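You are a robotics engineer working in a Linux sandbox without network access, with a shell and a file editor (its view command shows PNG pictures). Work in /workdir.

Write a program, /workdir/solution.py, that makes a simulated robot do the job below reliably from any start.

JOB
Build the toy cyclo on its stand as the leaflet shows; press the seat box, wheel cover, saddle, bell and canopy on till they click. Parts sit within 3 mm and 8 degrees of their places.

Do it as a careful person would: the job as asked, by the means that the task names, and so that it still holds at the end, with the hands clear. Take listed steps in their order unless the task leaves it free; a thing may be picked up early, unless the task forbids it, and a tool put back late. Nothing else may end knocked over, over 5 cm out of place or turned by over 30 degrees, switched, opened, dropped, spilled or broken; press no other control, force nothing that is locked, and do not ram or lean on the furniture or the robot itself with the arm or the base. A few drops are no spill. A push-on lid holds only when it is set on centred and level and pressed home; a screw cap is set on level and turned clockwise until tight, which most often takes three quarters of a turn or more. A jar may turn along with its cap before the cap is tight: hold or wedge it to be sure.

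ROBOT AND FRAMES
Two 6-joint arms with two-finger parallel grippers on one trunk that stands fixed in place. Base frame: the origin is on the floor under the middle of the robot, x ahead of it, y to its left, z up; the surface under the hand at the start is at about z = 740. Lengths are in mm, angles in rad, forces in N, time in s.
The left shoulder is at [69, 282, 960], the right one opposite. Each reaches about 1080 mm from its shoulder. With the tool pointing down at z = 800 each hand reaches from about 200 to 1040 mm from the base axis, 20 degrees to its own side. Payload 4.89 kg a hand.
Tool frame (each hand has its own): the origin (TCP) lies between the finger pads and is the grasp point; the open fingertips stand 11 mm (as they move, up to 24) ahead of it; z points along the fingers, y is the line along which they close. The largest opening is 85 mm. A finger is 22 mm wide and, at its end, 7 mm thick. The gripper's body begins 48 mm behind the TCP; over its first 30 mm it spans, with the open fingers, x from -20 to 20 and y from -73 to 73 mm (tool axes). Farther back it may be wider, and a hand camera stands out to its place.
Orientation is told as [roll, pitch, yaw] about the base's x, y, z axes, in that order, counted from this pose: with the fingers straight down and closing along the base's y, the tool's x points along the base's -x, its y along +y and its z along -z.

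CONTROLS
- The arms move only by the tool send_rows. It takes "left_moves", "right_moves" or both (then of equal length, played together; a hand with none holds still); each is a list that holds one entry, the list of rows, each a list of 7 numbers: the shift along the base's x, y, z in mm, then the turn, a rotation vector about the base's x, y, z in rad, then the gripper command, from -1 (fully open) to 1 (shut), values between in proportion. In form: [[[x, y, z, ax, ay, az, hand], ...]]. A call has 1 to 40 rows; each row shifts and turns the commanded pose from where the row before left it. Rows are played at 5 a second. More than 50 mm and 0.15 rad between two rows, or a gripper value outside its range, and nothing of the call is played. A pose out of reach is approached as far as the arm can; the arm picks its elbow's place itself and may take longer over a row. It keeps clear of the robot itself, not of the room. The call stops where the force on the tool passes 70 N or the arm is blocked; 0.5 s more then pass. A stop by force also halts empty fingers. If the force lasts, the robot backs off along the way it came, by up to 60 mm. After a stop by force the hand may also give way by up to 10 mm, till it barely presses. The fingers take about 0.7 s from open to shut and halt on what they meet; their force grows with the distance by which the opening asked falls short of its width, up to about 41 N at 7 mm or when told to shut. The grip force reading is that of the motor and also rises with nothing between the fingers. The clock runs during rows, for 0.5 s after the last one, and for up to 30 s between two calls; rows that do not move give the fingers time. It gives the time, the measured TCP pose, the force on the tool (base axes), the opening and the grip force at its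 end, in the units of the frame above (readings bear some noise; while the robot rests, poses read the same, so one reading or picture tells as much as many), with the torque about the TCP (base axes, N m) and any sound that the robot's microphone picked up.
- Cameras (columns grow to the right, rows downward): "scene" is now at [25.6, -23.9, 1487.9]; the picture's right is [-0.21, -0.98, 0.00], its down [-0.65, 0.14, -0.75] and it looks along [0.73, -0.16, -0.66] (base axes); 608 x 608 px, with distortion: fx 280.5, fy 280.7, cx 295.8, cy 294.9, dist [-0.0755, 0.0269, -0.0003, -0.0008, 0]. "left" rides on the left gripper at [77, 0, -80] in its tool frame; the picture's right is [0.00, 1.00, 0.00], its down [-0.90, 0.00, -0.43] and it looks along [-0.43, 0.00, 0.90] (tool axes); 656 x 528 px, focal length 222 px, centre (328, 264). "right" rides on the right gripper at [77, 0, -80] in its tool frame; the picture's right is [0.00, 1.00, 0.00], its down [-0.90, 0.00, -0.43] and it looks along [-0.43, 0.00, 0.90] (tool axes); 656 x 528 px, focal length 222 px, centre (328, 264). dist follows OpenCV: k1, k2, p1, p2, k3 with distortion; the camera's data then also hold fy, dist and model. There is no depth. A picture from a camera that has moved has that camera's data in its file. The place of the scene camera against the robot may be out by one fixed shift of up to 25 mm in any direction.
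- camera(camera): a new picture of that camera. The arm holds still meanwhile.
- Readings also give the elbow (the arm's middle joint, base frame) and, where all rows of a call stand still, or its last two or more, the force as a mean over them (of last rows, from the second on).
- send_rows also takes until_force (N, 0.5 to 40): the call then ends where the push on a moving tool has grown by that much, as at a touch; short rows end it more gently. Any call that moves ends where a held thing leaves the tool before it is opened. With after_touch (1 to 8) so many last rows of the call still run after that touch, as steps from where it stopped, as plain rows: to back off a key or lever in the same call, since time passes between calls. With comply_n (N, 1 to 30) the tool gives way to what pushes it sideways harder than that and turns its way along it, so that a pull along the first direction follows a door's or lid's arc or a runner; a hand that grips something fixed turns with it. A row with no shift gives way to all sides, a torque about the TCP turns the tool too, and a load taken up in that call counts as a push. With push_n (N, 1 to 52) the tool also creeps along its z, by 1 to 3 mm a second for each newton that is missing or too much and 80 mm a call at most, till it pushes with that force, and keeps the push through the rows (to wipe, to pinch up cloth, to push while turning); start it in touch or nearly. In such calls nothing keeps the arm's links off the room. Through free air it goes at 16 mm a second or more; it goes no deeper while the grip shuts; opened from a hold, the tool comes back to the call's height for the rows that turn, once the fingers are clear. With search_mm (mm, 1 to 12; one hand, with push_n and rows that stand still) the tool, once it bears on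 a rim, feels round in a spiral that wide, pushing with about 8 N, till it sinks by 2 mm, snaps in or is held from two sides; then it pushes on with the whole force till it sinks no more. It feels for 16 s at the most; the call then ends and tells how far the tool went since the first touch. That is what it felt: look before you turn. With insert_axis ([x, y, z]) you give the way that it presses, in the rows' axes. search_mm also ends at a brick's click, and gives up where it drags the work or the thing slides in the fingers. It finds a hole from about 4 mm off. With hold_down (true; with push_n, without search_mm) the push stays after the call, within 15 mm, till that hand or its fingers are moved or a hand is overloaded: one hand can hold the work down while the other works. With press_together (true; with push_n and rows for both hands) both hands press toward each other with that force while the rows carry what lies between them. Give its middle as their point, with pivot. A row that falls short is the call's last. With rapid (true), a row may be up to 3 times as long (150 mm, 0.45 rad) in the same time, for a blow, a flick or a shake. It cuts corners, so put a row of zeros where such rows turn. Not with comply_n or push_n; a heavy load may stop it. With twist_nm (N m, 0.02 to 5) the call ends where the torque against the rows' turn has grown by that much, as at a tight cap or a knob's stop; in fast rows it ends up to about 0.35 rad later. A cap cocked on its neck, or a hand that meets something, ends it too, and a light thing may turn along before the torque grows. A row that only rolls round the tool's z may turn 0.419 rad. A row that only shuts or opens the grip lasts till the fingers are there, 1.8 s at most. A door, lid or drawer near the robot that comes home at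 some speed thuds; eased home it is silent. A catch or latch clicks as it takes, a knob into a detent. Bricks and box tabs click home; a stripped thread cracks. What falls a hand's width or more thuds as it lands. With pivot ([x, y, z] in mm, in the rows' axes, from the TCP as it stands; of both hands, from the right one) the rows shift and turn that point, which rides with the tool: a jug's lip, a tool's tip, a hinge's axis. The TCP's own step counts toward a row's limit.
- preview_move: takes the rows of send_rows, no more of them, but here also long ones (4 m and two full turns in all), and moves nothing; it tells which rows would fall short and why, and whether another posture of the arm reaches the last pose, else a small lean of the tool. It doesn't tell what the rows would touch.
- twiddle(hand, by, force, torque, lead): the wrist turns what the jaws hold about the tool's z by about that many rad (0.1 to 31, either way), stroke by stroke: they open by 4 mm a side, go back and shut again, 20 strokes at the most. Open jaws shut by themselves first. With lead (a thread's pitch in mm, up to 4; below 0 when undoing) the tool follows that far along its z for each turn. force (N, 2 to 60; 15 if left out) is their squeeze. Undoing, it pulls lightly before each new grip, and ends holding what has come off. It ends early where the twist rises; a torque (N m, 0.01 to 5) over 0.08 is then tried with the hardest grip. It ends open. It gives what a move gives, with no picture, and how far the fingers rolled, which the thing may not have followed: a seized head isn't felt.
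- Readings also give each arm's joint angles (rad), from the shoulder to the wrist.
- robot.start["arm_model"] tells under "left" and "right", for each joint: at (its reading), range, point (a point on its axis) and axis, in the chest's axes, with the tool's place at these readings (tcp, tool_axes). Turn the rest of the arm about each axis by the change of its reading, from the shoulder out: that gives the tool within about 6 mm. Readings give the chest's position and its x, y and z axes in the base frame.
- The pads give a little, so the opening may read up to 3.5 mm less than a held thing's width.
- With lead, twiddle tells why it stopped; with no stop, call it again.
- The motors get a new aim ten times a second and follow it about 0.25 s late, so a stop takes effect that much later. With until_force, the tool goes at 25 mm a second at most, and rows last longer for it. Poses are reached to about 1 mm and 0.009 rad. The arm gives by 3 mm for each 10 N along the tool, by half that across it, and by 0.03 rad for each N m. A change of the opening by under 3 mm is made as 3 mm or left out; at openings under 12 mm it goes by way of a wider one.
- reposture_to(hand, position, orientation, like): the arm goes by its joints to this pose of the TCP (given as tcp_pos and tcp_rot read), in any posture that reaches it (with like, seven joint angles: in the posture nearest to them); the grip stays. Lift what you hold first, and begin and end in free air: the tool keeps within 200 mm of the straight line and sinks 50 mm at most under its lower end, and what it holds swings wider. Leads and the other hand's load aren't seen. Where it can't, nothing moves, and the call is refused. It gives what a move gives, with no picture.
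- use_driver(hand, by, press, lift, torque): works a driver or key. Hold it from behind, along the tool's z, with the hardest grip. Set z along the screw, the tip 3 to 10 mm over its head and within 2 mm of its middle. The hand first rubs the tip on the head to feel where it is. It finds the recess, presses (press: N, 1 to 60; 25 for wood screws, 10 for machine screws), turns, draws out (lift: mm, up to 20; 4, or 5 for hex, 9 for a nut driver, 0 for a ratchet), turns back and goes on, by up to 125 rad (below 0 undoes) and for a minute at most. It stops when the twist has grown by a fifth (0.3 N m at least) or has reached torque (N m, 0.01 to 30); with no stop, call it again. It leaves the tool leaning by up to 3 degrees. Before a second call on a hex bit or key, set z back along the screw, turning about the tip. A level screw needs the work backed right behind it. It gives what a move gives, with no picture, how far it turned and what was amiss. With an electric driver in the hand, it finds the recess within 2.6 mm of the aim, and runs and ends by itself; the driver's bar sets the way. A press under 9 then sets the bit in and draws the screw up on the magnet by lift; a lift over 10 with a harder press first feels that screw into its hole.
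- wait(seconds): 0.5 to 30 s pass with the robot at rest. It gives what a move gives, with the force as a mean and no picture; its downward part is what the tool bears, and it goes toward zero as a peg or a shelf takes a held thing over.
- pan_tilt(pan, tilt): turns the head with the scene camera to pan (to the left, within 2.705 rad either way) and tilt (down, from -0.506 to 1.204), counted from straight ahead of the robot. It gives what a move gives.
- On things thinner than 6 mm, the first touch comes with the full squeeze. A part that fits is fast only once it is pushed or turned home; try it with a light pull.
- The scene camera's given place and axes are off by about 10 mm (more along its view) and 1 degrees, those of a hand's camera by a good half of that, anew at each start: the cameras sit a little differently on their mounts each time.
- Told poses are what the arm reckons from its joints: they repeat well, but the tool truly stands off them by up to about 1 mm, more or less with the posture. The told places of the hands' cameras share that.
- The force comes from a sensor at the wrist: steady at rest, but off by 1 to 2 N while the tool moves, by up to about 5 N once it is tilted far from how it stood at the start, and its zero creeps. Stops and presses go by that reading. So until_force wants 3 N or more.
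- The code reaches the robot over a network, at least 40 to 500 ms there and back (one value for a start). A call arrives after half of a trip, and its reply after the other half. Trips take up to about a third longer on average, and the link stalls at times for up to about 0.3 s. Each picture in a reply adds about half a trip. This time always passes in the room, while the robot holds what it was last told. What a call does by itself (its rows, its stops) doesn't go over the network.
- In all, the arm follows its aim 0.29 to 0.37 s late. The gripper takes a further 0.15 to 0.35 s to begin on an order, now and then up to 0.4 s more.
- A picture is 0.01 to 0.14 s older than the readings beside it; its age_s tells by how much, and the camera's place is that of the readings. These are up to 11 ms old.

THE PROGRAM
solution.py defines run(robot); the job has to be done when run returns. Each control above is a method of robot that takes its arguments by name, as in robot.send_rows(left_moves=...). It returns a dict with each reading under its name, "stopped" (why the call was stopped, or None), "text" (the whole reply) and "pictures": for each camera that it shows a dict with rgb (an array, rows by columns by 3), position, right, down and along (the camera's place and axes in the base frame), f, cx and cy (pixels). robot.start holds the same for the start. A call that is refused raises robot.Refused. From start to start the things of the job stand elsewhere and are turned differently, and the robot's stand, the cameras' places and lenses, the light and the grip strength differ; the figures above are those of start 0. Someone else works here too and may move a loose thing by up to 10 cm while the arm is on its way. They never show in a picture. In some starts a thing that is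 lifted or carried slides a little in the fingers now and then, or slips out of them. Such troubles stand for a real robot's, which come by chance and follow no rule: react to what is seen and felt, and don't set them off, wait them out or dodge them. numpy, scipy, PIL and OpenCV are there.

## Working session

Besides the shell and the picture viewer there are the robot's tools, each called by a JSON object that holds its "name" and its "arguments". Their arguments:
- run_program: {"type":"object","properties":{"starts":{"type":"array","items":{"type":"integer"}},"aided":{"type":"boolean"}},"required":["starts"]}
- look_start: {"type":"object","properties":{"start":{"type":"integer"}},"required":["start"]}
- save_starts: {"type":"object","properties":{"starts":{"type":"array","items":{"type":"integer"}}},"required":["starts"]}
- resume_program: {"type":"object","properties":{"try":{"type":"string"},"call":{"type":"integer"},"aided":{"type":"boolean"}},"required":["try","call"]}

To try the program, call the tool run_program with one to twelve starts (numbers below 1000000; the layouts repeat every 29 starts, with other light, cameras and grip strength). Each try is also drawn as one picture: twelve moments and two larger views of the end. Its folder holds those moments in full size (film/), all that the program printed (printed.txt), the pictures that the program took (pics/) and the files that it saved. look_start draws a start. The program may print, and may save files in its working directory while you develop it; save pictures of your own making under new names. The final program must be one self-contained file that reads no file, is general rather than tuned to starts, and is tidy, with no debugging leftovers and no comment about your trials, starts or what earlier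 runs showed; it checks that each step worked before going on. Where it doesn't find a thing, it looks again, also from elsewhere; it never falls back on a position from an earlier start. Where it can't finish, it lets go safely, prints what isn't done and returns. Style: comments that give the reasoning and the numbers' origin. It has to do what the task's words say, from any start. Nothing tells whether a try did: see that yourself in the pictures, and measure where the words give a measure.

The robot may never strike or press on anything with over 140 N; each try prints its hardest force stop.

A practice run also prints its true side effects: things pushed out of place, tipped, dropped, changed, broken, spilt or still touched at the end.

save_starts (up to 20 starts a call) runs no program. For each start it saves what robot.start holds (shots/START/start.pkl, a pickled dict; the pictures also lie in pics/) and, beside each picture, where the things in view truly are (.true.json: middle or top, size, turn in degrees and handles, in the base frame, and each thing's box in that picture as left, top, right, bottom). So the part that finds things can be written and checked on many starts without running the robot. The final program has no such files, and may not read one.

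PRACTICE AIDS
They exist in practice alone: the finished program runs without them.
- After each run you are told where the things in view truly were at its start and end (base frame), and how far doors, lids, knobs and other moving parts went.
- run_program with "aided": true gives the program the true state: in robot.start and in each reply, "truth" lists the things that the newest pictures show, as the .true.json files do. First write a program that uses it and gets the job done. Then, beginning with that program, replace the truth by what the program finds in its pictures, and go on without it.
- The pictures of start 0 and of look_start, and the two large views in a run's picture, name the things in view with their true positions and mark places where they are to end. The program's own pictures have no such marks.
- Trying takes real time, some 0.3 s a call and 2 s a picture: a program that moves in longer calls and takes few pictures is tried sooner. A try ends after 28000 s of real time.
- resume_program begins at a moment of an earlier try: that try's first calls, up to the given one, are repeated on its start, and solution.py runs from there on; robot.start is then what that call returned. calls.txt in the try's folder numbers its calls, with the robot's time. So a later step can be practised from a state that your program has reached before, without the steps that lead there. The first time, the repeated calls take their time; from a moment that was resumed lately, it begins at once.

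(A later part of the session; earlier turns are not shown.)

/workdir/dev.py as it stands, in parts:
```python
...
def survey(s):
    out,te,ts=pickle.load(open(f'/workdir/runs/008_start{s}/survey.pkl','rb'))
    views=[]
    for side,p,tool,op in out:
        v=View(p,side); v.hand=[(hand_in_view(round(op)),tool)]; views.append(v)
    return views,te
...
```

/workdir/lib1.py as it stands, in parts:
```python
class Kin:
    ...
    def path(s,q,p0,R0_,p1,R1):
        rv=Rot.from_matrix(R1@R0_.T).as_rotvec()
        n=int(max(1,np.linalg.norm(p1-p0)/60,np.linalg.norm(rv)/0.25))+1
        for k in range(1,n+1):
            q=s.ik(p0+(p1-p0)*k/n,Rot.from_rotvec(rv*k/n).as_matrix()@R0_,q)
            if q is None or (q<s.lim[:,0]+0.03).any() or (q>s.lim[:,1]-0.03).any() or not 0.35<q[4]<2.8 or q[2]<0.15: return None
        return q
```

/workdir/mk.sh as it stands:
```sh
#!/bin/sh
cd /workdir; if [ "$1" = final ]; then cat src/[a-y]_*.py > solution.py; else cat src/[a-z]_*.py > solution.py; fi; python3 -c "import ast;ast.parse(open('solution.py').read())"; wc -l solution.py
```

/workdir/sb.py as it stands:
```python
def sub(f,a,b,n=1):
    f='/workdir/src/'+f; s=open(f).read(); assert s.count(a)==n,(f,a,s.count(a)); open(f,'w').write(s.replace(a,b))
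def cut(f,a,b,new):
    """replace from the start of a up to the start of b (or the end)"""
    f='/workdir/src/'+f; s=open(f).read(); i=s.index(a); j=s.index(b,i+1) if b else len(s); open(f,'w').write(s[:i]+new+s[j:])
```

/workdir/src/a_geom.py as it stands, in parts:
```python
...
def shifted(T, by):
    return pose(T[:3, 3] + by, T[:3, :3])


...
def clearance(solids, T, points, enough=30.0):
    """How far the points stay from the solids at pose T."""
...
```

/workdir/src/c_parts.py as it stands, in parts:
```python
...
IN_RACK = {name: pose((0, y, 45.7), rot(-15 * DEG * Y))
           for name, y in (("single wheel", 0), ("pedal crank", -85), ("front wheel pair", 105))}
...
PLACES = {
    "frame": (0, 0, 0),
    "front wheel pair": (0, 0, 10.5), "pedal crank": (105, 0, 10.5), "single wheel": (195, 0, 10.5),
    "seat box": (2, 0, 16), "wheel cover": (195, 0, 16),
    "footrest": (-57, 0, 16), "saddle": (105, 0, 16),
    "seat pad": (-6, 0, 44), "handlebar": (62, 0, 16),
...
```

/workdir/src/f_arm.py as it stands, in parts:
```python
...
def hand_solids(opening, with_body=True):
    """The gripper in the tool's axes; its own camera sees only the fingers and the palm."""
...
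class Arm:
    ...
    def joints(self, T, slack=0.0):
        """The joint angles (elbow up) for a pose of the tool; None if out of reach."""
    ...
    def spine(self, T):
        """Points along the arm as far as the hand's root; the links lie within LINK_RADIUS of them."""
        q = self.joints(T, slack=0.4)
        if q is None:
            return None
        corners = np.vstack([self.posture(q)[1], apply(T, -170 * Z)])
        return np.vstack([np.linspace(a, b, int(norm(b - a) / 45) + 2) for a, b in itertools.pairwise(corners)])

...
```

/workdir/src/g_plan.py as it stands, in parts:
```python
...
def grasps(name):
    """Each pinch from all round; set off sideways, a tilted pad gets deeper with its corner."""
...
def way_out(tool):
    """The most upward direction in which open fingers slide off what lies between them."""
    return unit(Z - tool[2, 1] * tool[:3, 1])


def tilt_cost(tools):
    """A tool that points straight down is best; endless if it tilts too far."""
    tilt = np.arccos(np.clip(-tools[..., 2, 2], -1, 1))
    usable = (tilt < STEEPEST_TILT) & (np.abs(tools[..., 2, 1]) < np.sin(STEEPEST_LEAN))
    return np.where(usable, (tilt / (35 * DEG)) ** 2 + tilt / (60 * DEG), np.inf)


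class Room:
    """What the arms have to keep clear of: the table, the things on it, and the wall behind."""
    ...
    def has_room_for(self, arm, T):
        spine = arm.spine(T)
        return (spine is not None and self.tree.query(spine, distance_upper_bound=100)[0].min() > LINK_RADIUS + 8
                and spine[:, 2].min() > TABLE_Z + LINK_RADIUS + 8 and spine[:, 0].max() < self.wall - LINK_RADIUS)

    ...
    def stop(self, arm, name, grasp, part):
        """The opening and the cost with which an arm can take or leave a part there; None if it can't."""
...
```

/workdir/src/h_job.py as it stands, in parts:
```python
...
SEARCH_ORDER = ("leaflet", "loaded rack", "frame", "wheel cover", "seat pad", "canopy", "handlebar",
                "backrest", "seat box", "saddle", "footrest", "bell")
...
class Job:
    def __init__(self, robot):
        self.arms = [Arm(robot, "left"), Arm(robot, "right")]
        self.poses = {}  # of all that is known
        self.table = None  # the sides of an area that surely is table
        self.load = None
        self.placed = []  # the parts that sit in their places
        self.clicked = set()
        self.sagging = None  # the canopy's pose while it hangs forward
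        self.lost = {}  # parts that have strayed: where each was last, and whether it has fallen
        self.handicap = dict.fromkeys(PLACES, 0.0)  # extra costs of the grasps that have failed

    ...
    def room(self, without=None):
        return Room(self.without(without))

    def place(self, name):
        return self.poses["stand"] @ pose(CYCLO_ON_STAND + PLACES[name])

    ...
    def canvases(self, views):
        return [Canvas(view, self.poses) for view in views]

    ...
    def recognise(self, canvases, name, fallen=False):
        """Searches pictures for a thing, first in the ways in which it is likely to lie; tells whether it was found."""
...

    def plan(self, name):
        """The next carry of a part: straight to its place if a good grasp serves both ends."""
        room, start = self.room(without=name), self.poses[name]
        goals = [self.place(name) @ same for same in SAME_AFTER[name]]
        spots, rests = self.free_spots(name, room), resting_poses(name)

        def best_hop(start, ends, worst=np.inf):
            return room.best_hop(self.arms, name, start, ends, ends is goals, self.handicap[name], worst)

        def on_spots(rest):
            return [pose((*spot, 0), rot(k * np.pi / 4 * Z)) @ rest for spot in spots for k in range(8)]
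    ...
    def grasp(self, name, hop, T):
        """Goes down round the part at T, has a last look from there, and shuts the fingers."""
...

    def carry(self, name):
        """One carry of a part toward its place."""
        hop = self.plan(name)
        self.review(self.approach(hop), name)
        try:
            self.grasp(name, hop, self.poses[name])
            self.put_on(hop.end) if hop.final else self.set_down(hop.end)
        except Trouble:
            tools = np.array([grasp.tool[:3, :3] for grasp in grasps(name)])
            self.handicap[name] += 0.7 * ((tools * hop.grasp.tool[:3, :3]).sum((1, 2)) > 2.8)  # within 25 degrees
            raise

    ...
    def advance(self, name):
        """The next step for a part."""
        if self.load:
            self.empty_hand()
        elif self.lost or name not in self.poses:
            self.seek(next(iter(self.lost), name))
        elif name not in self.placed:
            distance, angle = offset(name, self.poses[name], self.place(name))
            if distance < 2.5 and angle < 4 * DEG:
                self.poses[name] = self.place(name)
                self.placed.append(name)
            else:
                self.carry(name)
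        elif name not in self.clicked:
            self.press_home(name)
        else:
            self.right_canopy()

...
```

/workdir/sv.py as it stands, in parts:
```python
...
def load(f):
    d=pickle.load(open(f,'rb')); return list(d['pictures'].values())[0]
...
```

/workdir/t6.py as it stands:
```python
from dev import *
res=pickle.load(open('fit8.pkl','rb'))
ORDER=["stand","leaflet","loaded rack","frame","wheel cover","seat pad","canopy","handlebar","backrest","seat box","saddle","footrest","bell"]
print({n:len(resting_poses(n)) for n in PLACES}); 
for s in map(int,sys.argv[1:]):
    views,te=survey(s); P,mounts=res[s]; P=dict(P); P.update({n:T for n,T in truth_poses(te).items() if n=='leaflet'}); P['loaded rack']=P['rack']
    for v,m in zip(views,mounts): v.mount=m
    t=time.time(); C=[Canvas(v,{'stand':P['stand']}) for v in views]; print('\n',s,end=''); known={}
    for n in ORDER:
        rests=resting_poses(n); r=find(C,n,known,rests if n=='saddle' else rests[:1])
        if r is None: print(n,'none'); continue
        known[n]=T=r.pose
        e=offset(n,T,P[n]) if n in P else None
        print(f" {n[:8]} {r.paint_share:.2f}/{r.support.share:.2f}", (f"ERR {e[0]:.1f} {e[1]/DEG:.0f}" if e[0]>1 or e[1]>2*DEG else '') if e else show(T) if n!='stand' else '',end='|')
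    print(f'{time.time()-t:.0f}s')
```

```bash
cd /workdir && sed -i "s/Canvas(v,{'stand':P\['stand'\]})/Canvas(v,{})/" t6.py && (OMP_NUM_THREADS=1 python3 t6.py 29 32 34 36 37 > o1.txt 2>&1 &  OMP_NUM_THREADS=1 python3 t6.py 40 42 45 51 52 > o2.txt 2>&1; wait); cat o1.txt o2.txt
```

```text
{'frame': 6, 'front wheel pair': 2, 'pedal crank': 5, 'single wheel': 2, 'seat box': 7, 'wheel cover': 3, 'footrest': 7, 'saddle': 6, 'seat pad': 3, 'handlebar': 4, 'bell': 3, 'backrest': 6, 'canopy': 6}

 29 stand 0.87/0.72 | leaflet 0.58/0.59 ERR 2.6 1| loaded r 0.54/0.67 | frame 0.87/0.73 | wheel co 0.88/0.74 | seat pad 0.93/0.92 | canopy 0.66/0.76 | handleba 0.51/0.78 | backrest 0.84/0.75 | seat box 0.96/0.77 | saddle 0.85/0.64 [ 689.6 -564.6  753.4] [ 90.  -10.3 111.1]| footrest 0.72/0.81 | bell 0.65/0.84 |21s

 32 stand 0.89/0.82 | leaflet 0.57/0.68 ERR 3.1 1| loaded r 0.60/0.74 | frame 0.89/0.81 | wheel co 0.91/0.76 | seat pad 0.95/0.95 | canopy 0.83/0.92 | handleba 0.46/0.76 | backrest 0.86/0.76 | seat box 0.94/0.80 | saddle 0.83/0.72 [ 582.8 -241.   752.6] [ 89.7 -10.2 -18.6]| footrest 0.50/0.85 | bell 0.66/0.91 |17s

 34 stand 0.88/0.77 | leaflet 0.47/0.66 ERR 4.2 0| loaded r 0.60/0.74 | frame 0.90/0.72 | wheel co 0.93/0.78 | seat pad 0.93/0.94 | canopy 0.87/0.88 | handleba 0.45/0.77 | backrest 0.87/0.71 | seat box 0.88/0.59 | saddle 0.80/0.69 [ 793.5 -382.7  753.1] [ 89.8 -10.   -3.1]| footrest 0.70/0.83 | bell 0.72/0.86 |17s

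 36 stand 0.90/0.80 | leaflet 0.52/0.61 ERR 2.1 1| loaded r 0.53/0.71 | frame 0.82/0.69 | wheel co 0.94/0.73 | seat pad 0.90/0.83 | canopy 0.69/0.82 | handleba 0.39/0.67 | backrest 0.86/0.74 | seat box 0.90/0.79 | saddle 0.83/0.65 [ 600.1 -169.5  753.3] [ 89.6 -10.4 144.4]| footrest 0.55/0.73 | bell 0.43/0.83 |18s

 37 stand 0.91/0.87 | leaflet 0.58/0.67 ERR 1.4 1| loaded r 0.58/0.78 | frame 0.88/0.84 | wheel co 0.94/0.75 | seat pad 0.94/0.95 | canopy 0.84/0.92 | handleba 0.51/0.80 | backrest 0.87/0.82 | seat box 0.91/0.73 | saddle 0.76/0.85 [ 992.3 -323.7  753. ] [ 90.   -9.  -82.8]| footrest 0.63/0.84 | bell 0.67/0.90 |17s
{'frame': 6, 'front wheel pair': 2, 'pedal crank': 5, 'single wheel': 2, 'seat box': 7, 'wheel cover': 3, 'footrest': 7, 'saddle': 6, 'seat pad': 3, 'handlebar': 4, 'bell': 3, 'backrest': 6, 'canopy': 6}

 40 stand 0.90/0.85 | leaflet 0.58/0.64 ERR 2.5 1| loaded r 0.57/0.77 | frame 0.88/0.76 | wheel co 0.92/0.84 | seat pad 0.94/0.90 | canopy 0.82/0.87 | handleba 0.59/0.81 | backrest 0.82/0.77 | seat box 0.94/0.81 | saddle 0.84/0.74 [ 839.6 -669.4  752.2] [89.3 -8.6 84.9]| footrest 0.53/0.89 | bell 0.77/0.88 |23s

 42 stand 0.90/0.85 | leaflet 0.49/0.61 ERR 1.7 1| loaded r 0.58/0.72 | frame 0.89/0.79 | wheel co 0.89/0.76 | seat pad 0.92/0.92 | canopy 0.67/0.84 | handleba 0.37/0.76 | backrest 0.87/0.75 | seat box 0.90/0.81 | saddle 0.76/0.71 [ 702.5 -442.8  752.6] [ 89.6  -9.6 -23.5]| footrest 0.72/0.83 | bell 0.65/0.88 |17s

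 45 stand 0.85/0.81 | leaflet 0.49/0.65 ERR 2.6 1| loaded r 0.57/0.72 | frame 0.91/0.63 | wheel co 0.89/0.74 | seat pad 0.94/0.89 | canopy 0.69/0.84 | handleba 0.49/0.75 | backrest 0.91/0.80 | seat box 0.95/0.68 | saddle 0.86/0.69 [ 606.7 -504.   752.9] [90.  -9.4 46.2]| footrest 0.69/0.88 | bell 0.68/0.77 |17s

 51 stand 0.87/0.87 | leaflet 0.38/0.66 [1100.9 -115.8  738.9] [ -0.2   0.  178.5]| loaded r 0.49/0.76 | frame 0.86/0.80 | wheel co 0.92/0.77 | seat pad 0.93/0.97 | canopy 0.69/0.80 | handleba 0.50/0.76 | backrest 0.85/0.75 | seat box 0.93/0.87 | saddle 0.76/0.71 [ 911.2 -521.2  752.8] [ 90.2  -9.4 147.3]| footrest 0.47/0.82 | bell 0.48/0.85 |17s

 52 stand 0.86/0.76 | leaflet 0.55/0.67 ERR 4.0 1| loaded r 0.57/0.74 | frame 0.87/0.74 | wheel co 0.89/0.68 | seat pad 0.96/0.85 | canopy 0.82/0.88 | handleba 0.51/0.79 | backrest 0.89/0.80 | seat box 0.97/0.70 | saddle 0.89/0.66 [ 459.2 -262.3  753. ] [ 89.5 -10.8 -77.6]| footrest 0.57/0.88 | bell 0.69/0.89 |17s
```

```bash
cd /workdir && cat > t8.py <<'E'
# offline planning on survey data
from dev import *
class R: pass
res=pickle.load(open('fit8.pkl','rb'))
for s in map(int,sys.argv[1:]):
    r=R(); r.start=pickle.load(open('shots/3/start.pkl','rb')); j=Job(r)
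    if not os.path.exists(f'poses{s}.pkl'):
        views,te=survey(s)
        for v,m in zip(views,res[s][1]): v.mount=m
        C=j.canvases(views)
        for n in ("stand",)+SEARCH_ORDER: assert j.recognise(C,n),n
        pickle.dump(j.poses,open(f'poses{s}.pkl','wb'))
    j.poses=pickle.load(open(f'poses{s}.pkl','rb'))
    j.table = ConvexHull(j.room().points[:, :2]).equations
    print(s,end=':')
    for n in PLACES:
        for _ in range(3):
            t=time.time(); h=j.plan(n); tl = lambda s: round(np.degrees(np.arccos(-(s.part @ h.grasp.tool)[2, 2])))
            print(f" {n[:8]} {h.arm.side[0]}{'' if h.final else ' VIA'} w{h.grasp.width:.0f} t{tl(h.start)}/{tl(h.end)} c{h.cost:.1f} {time.time()-t:.0f}s",end='|',flush=True)
            j.poses[n]=h.end.part
            if h.final: break
        j.placed.append(n)
    print()
E
(OMP_NUM_THREADS=1 python3 t8.py 29 32 34 36 37 > o1.txt 2>&1 &  OMP_NUM_THREADS=1 python3 t8.py 40 42 45 51 52 > o2.txt 2>&1; wait); cat o1.txt o2.txt
```

```text
29:Traceback (most recent call last):
  File "/workdir/t8.py", line 18, in <module>
    t=time.time(); h=j.plan(n); tl = lambda s: round(np.degrees(np.arccos(-(s.part @ h.grasp.tool)[2, 2])))
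                     ~~~~~~^^^
  File "/workdir/src/h_job.py", line 344, in plan
    direct = best_hop(start, goals)
  File "/workdir/src/h_job.py", line 322, in best_hop
    return room.best_hop(self.arms, name, start, ends, ends is goals, self.handicap[name], worst)
           ~~~~~~~~~~~~~^^^^^^^^^^^^^^^^^^^^^^^^^^^^^^^^^^^^^^^^^^^^^^^^^^^^^^^^^^^^^^^^^^^^^^^^^
  File "/workdir/src/g_plan.py", line 146, in best_hop
    costs = ([grasp.cost for grasp in options] + handicap + tilt_cost(start @ tools)
             ~~~~~~~~~~~~~~~~~~~~~~~~~~~~~~~~~~^~~~~~~~~~
TypeError: can only concatenate list (not "float") to list
40:Traceback (most recent call last):
  File "/workdir/t8.py", line 18, in <module>
    t=time.time(); h=j.plan(n); tl = lambda s: round(np.degrees(np.arccos(-(s.part @ h.grasp.tool)[2, 2])))
                     ~~~~~~^^^
  File "/workdir/src/h_job.py", line 344, in plan
    direct = best_hop(start, goals)
  File "/workdir/src/h_job.py", line 322, in best_hop
    return room.best_hop(self.arms, name, start, ends, ends is goals, self.handicap[name], worst)
           ~~~~~~~~~~~~~^^^^^^^^^^^^^^^^^^^^^^^^^^^^^^^^^^^^^^^^^^^^^^^^^^^^^^^^^^^^^^^^^^^^^^^^^
  File "/workdir/src/g_plan.py", line 146, in best_hop
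    costs = ([grasp.cost for grasp in options] + handicap + tilt_cost(start @ tools)
             ~~~~~~~~~~~~~~~~~~~~~~~~~~~~~~~~~~^~~~~~~~~~
TypeError: can only concatenate list (not "float") to list
```

```bash
cd /workdir && python3 - <<'E'
from sb import *
sub('g_plan.py','costs = ([grasp.cost for grasp in options] + handicap + tilt_cost(start @ tools)','costs = (tilt_cost(start @ tools) + [grasp.cost for grasp in options] + handicap')
E
(OMP_NUM_THREADS=1 python3 t8.py 29 32 34 36 37 > o1.txt 2>&1 &  OMP_NUM_THREADS=1 python3 t8.py 40 42 45 51 52 > o2.txt 2>&1; wait); cat o1.txt o2.txt
```

```text
29: frame l w22 t0/0 c1.6 2s| front wh l w9 t15/0 c1.4 0s| pedal cr l w36 t15/0 c2.2 2s| single w l w9 t15/0 c2.3 1s| seat box r w68 t0/0 c1.4 0s| wheel co r w47 t0/0 c1.0 0s| footrest r w54 t0/0 c1.5 0s| saddle r VIA w43 t46/45 c6.8 1s| saddle r w43 t0/0 c0.9 0s| seat pad r w50 t0/0 c1.3 0s| handleba r w20 t0/0 c2.0 1s| bell r w18 t0/0 c1.5 1s| backrest r w54 t0/0 c0.9 0s| canopy l w54 t0/0 c1.4 0s|
32: frame l w22 t0/0 c1.4 1s| front wh l w9 t15/0 c1.4 0s| pedal cr l w36 t15/0 c1.9 1s| single w l w9 t15/0 c2.0 1s| seat box r w54 t0/0 c2.1 1s| wheel co r w47 t0/0 c1.1 0s| footrest r w54 t0/0 c1.8 1s| saddle r VIA w43 t46/45 c7.2 1s| saddle r w43 t0/0 c0.9 0s| seat pad r w50 t0/0 c1.5 0s| handleba r w20 t0/0 c2.1 1s| bell r w18 t0/0 c1.6 1s| backrest r w54 t0/0 c1.0 0s| canopy r w54 t0/0 c1.5 0s|
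34: frame l w22 t0/0 c1.4 1s| front wh l w9 t15/0 c1.4 0s| pedal cr l w36 t15/0 c1.9 1s| single w l w9 t15/0 c2.0 1s| seat box r w68 t0/0 c1.6 1s| wheel co r w47 t0/0 c1.0 0s| footrest l w54 t0/0 c1.3 0s| saddle r VIA w43 t38/53 c6.9 1s| saddle r w43 t0/0 c0.9 0s| seat pad r w50 t0/0 c2.3 1s| handleba r w20 t0/0 c2.1 1s| bell r w18 t0/0 c1.6 3s| backrest r w54 t0/0 c1.0 0s| canopy l w54 t0/0 c1.5 1s|
36: frame l w54 t15/15 c4.1 0s| front wh l w9 t15/0 c1.4 0s| pedal cr l w36 t15/0 c1.9 1s| single w l w9 t15/0 c1.9 1s| seat box r w68 t0/0 c1.7 1s| wheel co r w47 t0/0 c1.0 0s| footrest l w54 t0/0 c1.3 0s| saddle r VIA w38 t10/5 c1.6 2s| saddle r VIA w43 t40/45 c5.7 3s| saddle l w43 t0/0 c0.9 0s| seat pad l w50 t0/0 c1.3 0s| handleba r w20 t0/0 c2.2 1s| bell r w18 t0/0 c1.7 6s| backrest r w54 t0/0 c1.2 0s| canopy l w54 t0/0 c1.3 0s|
37: frame l w22 t0/0 c1.6 1s| front wh l w9 t15/0 c1.4 0s| pedal cr l w36 t15/0 c2.2 1s| single w l w9 t7/23 c5.0 3s| seat box r w68 t0/0 c1.6 2s| wheel co r w47 t0/0 c1.0 0s| footrest r w54 t0/0 c1.4 0s| saddle r VIA w43 t38/53 c6.9 1s| saddle r w43 t0/0 c0.9 0s| seat pad r w50 t15/15 c3.3 0s| handleba r w20 t0/0 c2.0 1s| bell r w18 t0/0 c1.5 4s| backrest r w54 t0/0 c1.3 0s| canopy l VIA w54 t30/30 c3.8 1s| canopy l w54 t0/0 c1.4 0s|
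40: frame r w22 t0/0 c1.9 2s| front wh l w9 t15/0 c1.6 0s| pedal cr l w36 t0/15 c4.0 4s| single w l w9 t15/30 c7.0 5s| seat box r w68 t0/0 c1.4 0s| wheel co r w47 t0/0 c1.0 0s| footrest l w54 t22/22 c5.0 0s| saddle r VIA w38 t9/5 c1.5 1s| saddle r VIA w43 t40/45 c5.7 2s| saddle r w43 t0/0 c0.9 0s| seat pad r w50 t0/0 c1.4 0s| handleba r w20 t0/0 c2.0 1s| bell r w18 t0/0 c1.5 3s| backrest r w54 t8/7 c1.6 0s| canopy l w54 t22/22 c4.8 0s|
42: frame l w22 t0/0 c1.6 2s| front wh l w9 t15/0 c1.4 0s| pedal cr l w36 t15/0 c2.2 2s| single w l w9 t8/7 c2.8 1s| seat box r w54 t8/7 c3.2 0s| wheel co r w47 t0/0 c1.3 0s| footrest r w54 t7/8 c3.5 2s| saddle r VIA w43 t31/60 c7.2 1s| saddle r w43 t0/0 c0.9 0s| seat pad r w50 t0/0 c1.3 0s| handleba r w20 t0/0 c2.0 1s| bell r w18 t0/0 c1.5 1s| backrest r w54 t0/0 c0.9 0s| canopy r w54 t0/0 c1.3 0s|
45: frame l w22 t0/0 c1.5 1s| front wh l w9 t15/0 c1.4 0s| pedal cr l w36 t15/0 c2.1 1s| single w l w9 t15/0 c2.2 1s| seat box r w54 t0/0 c2.0 1s| wheel co r w47 t0/0 c1.0 0s| footrest l w54 t0/0 c1.3 0s| saddle r VIA w43 t31/60 c7.2 1s| saddle r w43 t0/0 c0.9 0s| seat pad r w50 t0/0 c1.3 1s| handleba r w20 t0/0 c2.0 1s| bell r w18 t0/0 c1.5 7s| backrest r w54 t0/0 c0.9 0s| canopy r w54 t0/0 c1.3 0s|
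51: frame l w22 t7/7 c2.4 1s| front wh l w9 t15/0 c1.4 0s| pedal cr l w36 t0/15 c3.9 3s| single w l w9 t15/30 c7.4 4s| seat box r w68 t0/0 c1.4 0s| wheel co r w47 t0/0 c1.3 0s| footrest r w54 t0/0 c1.4 0s| saddle r VIA w38 t12/12 c2.0 1s| saddle r VIA w43 t25/60 c5.8 2s| saddle r w43 t0/0 c0.9 0s| seat pad r w50 t0/0 c1.3 0s| handleba r w20 t0/0 c2.0 1s| bell r w18 t8/7 c2.4 0s| backrest r w54 t0/0 c0.9 0s|Traceback (most recent call last):
  File "/workdir/t8.py", line 18, in <module>
    t=time.time(); h=j.plan(n); tl = lambda s: round(np.degrees(np.arccos(-(s.part @ h.grasp.tool)[2, 2])))
                     ~~~~~~^^^
  File "/workdir/src/h_job.py", line 355, in plan
    raise Trouble(f"no grasp reaches the {name}")
dev.Trouble: no grasp reaches the canopy
```

```bash
cd /workdir && cat > t13.py <<'E'
from dev import *
class R: pass
def why(room,a,n,g,P):
    T=P@g.tool; s=room.stop(a,n,g,P); sp=a.spine(T)
    return (int(a.joints(T) is not None),int(a.joints(shifted(T,70*way_out(T))) is not None),np.round(room.clearance(hand_solids(round(g.width)),T),1).tolist(),sp is not None and round(float(room.tree.query(sp)[0].min())),int(room.has_room_for(a,T)),s and (s.opening,round(float(s.cost),1)))
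r=R(); r.start=pickle.load(open('shots/3/start.pkl','rb')); j=Job(r); j.poses=pickle.load(open(f'poses51.pkl','rb'))
for k in (0,12):
  for n in list(PLACES)[:k]: j.poses[n]=j.place(n); j.placed.append(n)
  n='canopy'; room=j.room(n); print(k,room.wall)
  for g in grasps(n):
    T=j.poses[n]@g.tool
    if tilt_cost(T)<1.5 and g.cost in (0,2): print(g.cost,T[:3,2],T[:3,0],why(room,j.arms[0],n,g,j.poses[n]),why(room,j.arms[1],n,g,j.poses[n]))
E
python3 t13.py
```

```text
0 1292.328132947032
0.0 [-0. -0. -1.] [ 1.   -0.05 -0.  ] (0, 0, [6.9, 3.6], False, 0, None) (0, 0, [6.9, 3.6], False, 0, None)
0.0 [-0. -0. -1.] [-1.    0.05  0.  ] (0, 0, [6.9, 3.6], False, 0, None) (0, 0, [6.9, 3.6], False, 0, None)
0.0 [ 0.13 -0.01 -0.99] [ 0.99 -0.05  0.13] (1, 0, [6.6, 2.2], 151, 1, None) (0, 0, [6.6, 2.2], 151, 1, None)
0.0 [ 0.13 -0.01 -0.99] [-0.99  0.05 -0.13] (1, 0, [6.6, 2.2], 151, 1, None) (0, 0, [6.6, 2.2], 151, 1, None)
0.0 [ 0.26 -0.01 -0.97] [ 0.96 -0.05  0.26] (1, 1, [5.8, 1.0], 139, 1, None) (1, 1, [5.8, 1.0], 139, 1, None)
0.0 [ 0.26 -0.01 -0.97] [-0.96  0.05 -0.26] (1, 1, [5.8, 1.0], 139, 1, None) (1, 1, [5.8, 1.0], 139, 1, None)
0.0 [ 0.38 -0.02 -0.92] [ 0.92 -0.05  0.38] (1, 1, [4.8, -0.2], 127, 1, None) (1, 1, [4.8, -0.2], 127, 1, None)
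0.0 [ 0.38 -0.02 -0.92] [-0.92  0.05 -0.38] (1, 1, [4.8, -0.2], 127, 1, None) (1, 1, [4.8, -0.2], 127, 1, None)
0.0 [ 0.5  -0.03 -0.87] [ 0.86 -0.05  0.5 ] (1, 1, [3.7, -1.1], 116, 1, None) (1, 1, [3.7, -1.1], 116, 1, None)
0.0 [ 0.5  -0.03 -0.87] [-0.86  0.05 -0.5 ] (1, 1, [3.7, -1.1], 116, 1, None) (1, 1, [3.7, -1.1], 116, 1, None)
0.0 [-0.5   0.03 -0.87] [ 0.86 -0.05 -0.5 ] (0, 0, [4.1, -1.1], False, 0, None) (0, 0, [4.1, -1.1], False, 0, None)
0.0 [-0.5   0.03 -0.87] [-0.86  0.05  0.5 ] (0, 0, [4.1, -1.1], False, 0, None) (0, 0, [4.1, -1.1], False, 0, None)
0.0 [-0.38  0.02 -0.92] [ 0.92 -0.05 -0.38] (0, 0, [5.2, -0.2], False, 0, None) (0, 0, [5.2, -0.2], False, 0, None)
0.0 [-0.38  0.02 -0.92] [-0.92  0.05  0.38] (0, 0, [5.2, -0.2], False, 0, None) (0, 0, [5.2, -0.2], False, 0, None)
0.0 [-0.26  0.01 -0.97] [ 0.96 -0.05 -0.26] (0, 0, [5.3, 1.0], False, 0, None) (0, 0, [5.3, 1.0], False, 0, None)
0.0 [-0.26  0.01 -0.97] [-0.96  0.05  0.26] (0, 0, [5.3, 1.0], False, 0, None) (0, 0, [5.3, 1.0], False, 0, None)
0.0 [-0.13  0.01 -0.99] [ 0.99 -0.05 -0.13] (0, 0, [6.0, 2.2], False, 0, None) (0, 0, [6.0, 2.2], False, 0, None)
0.0 [-0.13  0.01 -0.99] [-0.99  0.05  0.13] (0, 0, [6.0, 2.2], False, 0, None) (0, 0, [6.0, 2.2], False, 0, None)
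2.0 [-0. -0. -1.] [ 1.   -0.05 -0.  ] (0, 0, [28.5, 3.6], False, 0, None) (0, 0, [28.5, 3.6], False, 0, None)
2.0 [-0. -0. -1.] [-1.    0.05  0.  ] (0, 0, [28.5, 3.6], False, 0, None) (0, 0, [28.5, 3.6], False, 0, None)
2.0 [ 0.13 -0.01 -0.99] [ 0.99 -0.05  0.13] (0, 0, [27.0, 2.2], False, 0, None) (0, 0, [27.0, 2.2], False, 0, None)
2.0 [ 0.13 -0.01 -0.99] [-0.99  0.05 -0.13] (0, 0, [27.0, 2.2], False, 0, None) (0, 0, [27.0, 2.2], False, 0, None)
2.0 [ 0.26 -0.01 -0.97] [ 0.96 -0.05  0.26] (1, 1, [25.1, 1.0], 149, 1, None) (0, 0, [25.1, 1.0], 149, 1, None)
2.0 [ 0.26 -0.01 -0.97] [-0.96  0.05 -0.26] (1, 1, [19.4, 1.0], 149, 1, None) (0, 0, [19.4, 1.0], 149, 1, None)
2.0 [ 0.38 -0.02 -0.92] [ 0.92 -0.05  0.38] (1, 1, [22.0, -0.2], 134, 1, None) (1, 1, [22.0, -0.2], 134, 1, None)
2.0 [ 0.38 -0.02 -0.92] [-0.92  0.05 -0.38] (1, 1, [6.6, -0.2], 134, 1, None) (1, 1, [6.6, -0.2], 134, 1, None)
2.0 [ 0.5  -0.03 -0.87] [ 0.86 -0.05  0.5 ] (1, 1, [11.6, -1.1], 118, 1, None) (1, 1, [11.6, -1.1], 118, 1, None)
2.0 [ 0.5  -0.03 -0.87] [-0.86  0.05 -0.5 ] (1, 1, [-4.7, -1.1], 118, 1, None) (1, 1, [-4.7, -1.1], 118, 1, None)
2.0 [-0.5   0.03 -0.87] [ 0.86 -0.05 -0.5 ] (0, 0, [30.0, -1.1], False, 0, None) (0, 0, [30.0, -1.1], False, 0, None)
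2.0 [-0.5   0.03 -0.87] [-0.86  0.05  0.5 ] (0, 0, [25.7, -1.1], False, 0, None) (0, 0, [25.7, -1.1], False, 0, None)
2.0 [-0.38  0.02 -0.92] [ 0.92 -0.05 -0.38] (0, 0, [28.5, -0.2], False, 0, None) (0, 0, [28.5, -0.2], False, 0, None)
2.0 [-0.38  0.02 -0.92] [-0.92  0.05  0.38] (0, 0, [28.5, -0.2], False, 0, None) (0, 0, [28.5, -0.2], False, 0, None)
2.0 [-0.26  0.01 -0.97] [ 0.96 -0.05 -0.26] (0, 0, [30.0, 1.0], False, 0, None) (0, 0, [30.0, 1.0], False, 0, None)
2.0 [-0.26  0.01 -0.97] [-0.96  0.05  0.26] (0, 0, [30.0, 1.0], False, 0, None) (0, 0, [30.0, 1.0], False, 0, None)
2.0 [-0.13  0.01 -0.99] [ 0.99 -0.05 -0.13] (0, 0, [30.0, 2.2], False, 0, None) (0, 0, [30.0, 2.2], False, 0, None)
2.0 [-0.13  0.01 -0.99] [-0.99  0.05  0.13] (0, 0, [30.0, 2.2], False, 0, None) (0, 0, [30.0, 2.2], False, 0, None)
12 1292.328132947032
0.0 [-0. -0. -1.] [ 1.   -0.05 -0.  ] (0, 0, [-1.1, 3.6], False, 0, None) (0, 0, [-1.1, 3.6], False, 0, None)
0.0 [-0. -0. -1.] [-1.    0.05  0.  ] (0, 0, [-3.2, 3.6], False, 0, None) (0, 0, [-3.2, 3.6], False, 0, None)
0.0 [ 0.13 -0.01 -0.99] [ 0.99 -0.05  0.13] (1, 0, [-9.0, 2.2], 63, 0, None) (0, 0, [-9.0, 2.2], 63, 0, None)
0.0 [ 0.13 -0.01 -0.99] [-0.99  0.05 -0.13] (1, 0, [-15.2, 2.2], 63, 0, None) (0, 0, [-15.2, 2.2], 63, 0, None)
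0.0 [ 0.26 -0.01 -0.97] [ 0.96 -0.05  0.26] (1, 1, [-15.6, 1.0], 54, 0, None) (1, 1, [-15.6, 1.0], 54, 0, None)
0.0 [ 0.26 -0.01 -0.97] [-0.96  0.05 -0.26] (1, 1, [-16.0, 1.0], 54, 0, None) (1, 1, [-16.0, 1.0], 54, 0, None)
0.0 [ 0.38 -0.02 -0.92] [ 0.92 -0.05  0.38] (1, 1, [-21.6, -0.2], 51, 0, None) (1, 1, [-21.6, -0.2], 51, 0, None)
0.0 [ 0.38 -0.02 -0.92] [-0.92  0.05 -0.38] (1, 1, [-21.6, -0.2], 51, 0, None) (1, 1, [-21.6, -0.2], 51, 0, None)
0.0 [ 0.5  -0.03 -0.87] [ 0.86 -0.05  0.5 ] (1, 1, [-19.8, -1.1], 49, 0, None) (1, 1, [-19.8, -1.1], 49, 0, None)
0.0 [ 0.5  -0.03 -0.87] [-0.86  0.05 -0.5 ] (1, 1, [-19.8, -1.1], 49, 0, None) (1, 1, [-19.8, -1.1], 49, 0, None)
0.0 [-0.5   0.03 -0.87] [ 0.86 -0.05 -0.5 ] (0, 0, [4.1, -1.1], False, 0, None) (0, 0, [4.1, -1.1], False, 0, None)
0.0 [-0.5   0.03 -0.87] [-0.86  0.05  0.5 ] (0, 0, [4.1, -1.1], False, 0, None) (0, 0, [4.1, -1.1], False, 0, None)
0.0 [-0.38  0.02 -0.92] [ 0.92 -0.05 -0.38] (0, 0, [5.2, -0.2], False, 0, None) (0, 0, [5.2, -0.2], False, 0, None)
0.0 [-0.38  0.02 -0.92] [-0.92  0.05  0.38] (0, 0, [5.2, -0.2], False, 0, None) (0, 0, [5.2, -0.2], False, 0, None)
0.0 [-0.26  0.01 -0.97] [ 0.96 -0.05 -0.26] (0, 0, [5.3, 1.0], False, 0, None) (0, 0, [5.3, 1.0], False, 0, None)
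0.0 [-0.26  0.01 -0.97] [-0.96  0.05  0.26] (0, 0, [5.3, 1.0], False, 0, None) (0, 0, [5.3, 1.0], False, 0, None)
0.0 [-0.13  0.01 -0.99] [ 0.99 -0.05 -0.13] (0, 0, [6.0, 2.2], False, 0, None) (0, 0, [6.0, 2.2], False, 0, None)
0.0 [-0.13  0.01 -0.99] [-0.99  0.05  0.13] (0, 0, [5.3, 2.2], False, 0, None) (0, 0, [5.3, 2.2], False, 0, None)
2.0 [-0. -0. -1.] [ 1.   -0.05 -0.  ] (0, 0, [9.5, 3.6], False, 0, None) (0, 0, [9.5, 3.6], False, 0, None)
2.0 [-0. -0. -1.] [-1.    0.05  0.  ] (0, 0, [-3.2, 3.6], False, 0, None) (0, 0, [-3.2, 3.6], False, 0, None)
2.0 [ 0.13 -0.01 -0.99] [ 0.99 -0.05  0.13] (0, 0, [1.9, 2.2], False, 0, None) (0, 0, [1.9, 2.2], False, 0, None)
2.0 [ 0.13 -0.01 -0.99] [-0.99  0.05 -0.13] (0, 0, [-15.2, 2.2], False, 0, None) (0, 0, [-15.2, 2.2], False, 0, None)
2.0 [ 0.26 -0.01 -0.97] [ 0.96 -0.05  0.26] (1, 1, [-3.2, 1.0], 65, 0, None) (0, 0, [-3.2, 1.0], 60, 0, None)
2.0 [ 0.26 -0.01 -0.97] [-0.96  0.05 -0.26] (1, 1, [-15.9, 1.0], 65, 0, None) (0, 0, [-15.9, 1.0], 60, 0, None)
2.0 [ 0.38 -0.02 -0.92] [ 0.92 -0.05  0.38] (1, 1, [-15.5, -0.2], 53, 0, None) (1, 1, [-15.5, -0.2], 53, 0, None)
2.0 [ 0.38 -0.02 -0.92] [-0.92  0.05 -0.38] (1, 1, [-16.0, -0.2], 53, 0, None) (1, 1, [-16.0, -0.2], 53, 0, None)
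2.0 [ 0.5  -0.03 -0.87] [ 0.86 -0.05  0.5 ] (1, 1, [-16.3, -1.1], 47, 0, None) (1, 1, [-16.3, -1.1], 47, 0, None)
2.0 [ 0.5  -0.03 -0.87] [-0.86  0.05 -0.5 ] (1, 1, [-15.9, -1.1], 47, 0, None) (1, 1, [-15.9, -1.1], 47, 0, None)
2.0 [-0.5   0.03 -0.87] [ 0.86 -0.05 -0.5 ] (0, 0, [30.0, -1.1], False, 0, None) (0, 0, [30.0, -1.1], False, 0, None)
2.0 [-0.5   0.03 -0.87] [-0.86  0.05  0.5 ] (0, 0, [25.7, -1.1], False, 0, None) (0, 0, [25.7, -1.1], False, 0, None)
2.0 [-0.38  0.02 -0.92] [ 0.92 -0.05 -0.38] (0, 0, [28.5, -0.2], False, 0, None) (0, 0, [28.5, -0.2], False, 0, None)
2.0 [-0.38  0.02 -0.92] [-0.92  0.05  0.38] (0, 0, [28.5, -0.2], False, 0, None) (0, 0, [28.5, -0.2], False, 0, None)
2.0 [-0.26  0.01 -0.97] [ 0.96 -0.05 -0.26] (0, 0, [27.5, 1.0], False, 0, None) (0, 0, [27.5, 1.0], False, 0, None)
2.0 [-0.26  0.01 -0.97] [-0.96  0.05  0.26] (0, 0, [22.8, 1.0], False, 0, None) (0, 0, [22.8, 1.0], False, 0, None)
2.0 [-0.13  0.01 -0.99] [ 0.99 -0.05 -0.13] (0, 0, [17.8, 2.2], False, 0, None) (0, 0, [17.8, 2.2], False, 0, None)
2.0 [-0.13  0.01 -0.99] [-0.99  0.05  0.13] (0, 0, [9.2, 2.2], False, 0, None) (0, 0, [9.2, 2.2], False, 0, None)
```

```bash
cd /workdir && python3 - <<'E'
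from sb import *
sub('h_job.py','''    def plan(self, name):
        """The next carry of a part: straight to its place if a good grasp serves both ends."""
''','''    def hemmed_in(self):
        """A loose part that will be much harder to reach once the parts before it are on the cyclo, or None."""
        later = dict(self.poses)
        for name in PLACES:
            T = later.pop(name, None)
            if T is not None and name not in self.placed and name not in IN_RACK and self.reachable.get(name) is not T:
                self.reachable[name] = T
                then = Room(later).best_hop(self.arms, name, T, [T], False, 0)
                if not then or then.cost > 4:
                    if self.room(without=name).best_hop(self.arms, name, T, [T], False, 0, then.cost - 3 if then else np.inf):
                        return name
            later[name] = self.place(name)
        return None

    def plan(self, name, aside):
        """The next carry of a part: straight to its place if a good grasp serves both ends, unless it is to go aside."""
''')
sub('h_job.py','''        direct = best_hop(start, goals)
''','''        direct = None if aside else best_hop(start, goals)
''')
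sub('h_job.py','''    def carry(self, name):
        """One carry of a part toward its place."""
        hop = self.plan(name)
''','''    def carry(self, name, aside=False):
        """One carry of a part toward its place."""
        hop = self.plan(name, aside)
''')
sub('h_job.py','''            else:
                self.carry(name)
''','''            elif early := self.hemmed_in():
                self.carry(early, aside=True)
            else:
                self.carry(name)
''')
sub('h_job.py','''        self.handicap = dict''','''        self.reachable = {}  # the poses at which loose parts were last checked for being hemmed in
        self.handicap = dict''')
E
cat > t8.py <<'E'
# offline planning on survey data
from dev import *
class R: pass
res=pickle.load(open('fit8.pkl','rb'))
for s in map(int,sys.argv[1:]):
    r=R(); r.start=pickle.load(open('shots/3/start.pkl','rb')); j=Job(r)
    if not os.path.exists(f'poses{s}.pkl'):
        views,te=survey(s)
        for v,m in zip(views,res[s][1]): v.mount=m
        C=j.canvases(views)
        for n in ("stand",)+SEARCH_ORDER: assert j.recognise(C,n),n
        pickle.dump(j.poses,open(f'poses{s}.pkl','wb'))
    j.poses=pickle.load(open(f'poses{s}.pkl','rb'))
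    j.table = ConvexHull(j.room().points[:, :2]).equations
    print(s,end=':')
    for m in PLACES:
        for _ in range(8):
            t=time.time(); e=j.hemmed_in(); n=e or m; h=j.plan(n,bool(e)); tl = lambda s: round(np.degrees(np.arccos(-(s.part @ h.grasp.tool)[2, 2])))
            if e or not h.final or h.cost>2.5: print(f" {n[:8]} {h.arm.side[0]}{' ASIDE' if e else '' if h.final else ' VIA'} w{h.grasp.width:.0f} t{tl(h.start)}/{tl(h.end)} c{h.cost:.1f} {time.time()-t:.0f}s",end='|',flush=True)
            j.poses[n]=h.end.part
            if h.final: break
        j.placed.append(m)
    print()
E
(OMP_NUM_THREADS=1 python3 t8.py 29 32 34 36 37 > o1.txt 2>&1 &  OMP_NUM_THREADS=1 python3 t8.py 40 42 45 51 52 > o2.txt 2>&1; wait); cat o1.txt o2.txt
```

```text
29: saddle r VIA w43 t46/45 c6.8 1s|
32: saddle r VIA w43 t46/45 c7.2 1s|
34: saddle r VIA w43 t38/53 c6.9 1s|
36: frame l w54 t15/15 c4.1 1s| saddle r VIA w38 t10/5 c1.6 2s| saddle r VIA w43 t40/45 c5.7 3s|
37: single w l w9 t7/23 c5.0 3s| saddle r VIA w43 t38/53 c6.9 1s| seat pad r w50 t15/15 c3.3 0s| canopy l VIA w54 t30/30 c3.8 1s|
40: pedal cr l w36 t0/15 c4.0 4s| single w l w9 t15/30 c7.0 4s| footrest l w54 t22/22 c5.0 0s| saddle r VIA w38 t9/5 c1.5 1s| saddle r VIA w43 t40/45 c5.7 2s| canopy l w54 t22/22 c4.8 0s|
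42: single w l w9 t8/7 c2.8 1s| seat box r w54 t8/7 c3.2 0s| footrest r w54 t7/8 c3.5 1s| saddle r VIA w43 t31/60 c7.2 1s|
45: saddle r VIA w43 t31/60 c7.2 1s|
51: canopy l ASIDE w54 t15/15 c2.4 4s| pedal cr l w36 t0/15 c3.9 3s| single w l w9 t15/30 c7.4 4s| saddle r VIA w38 t12/12 c2.0 1s| saddle r VIA w38 t25/60 c7.5 1s|
52: saddle l VIA w43 t31/60 c7.9 3s|
```

```bash
cd /workdir && ./mk.sh
```

```text
1966 solution.py
```

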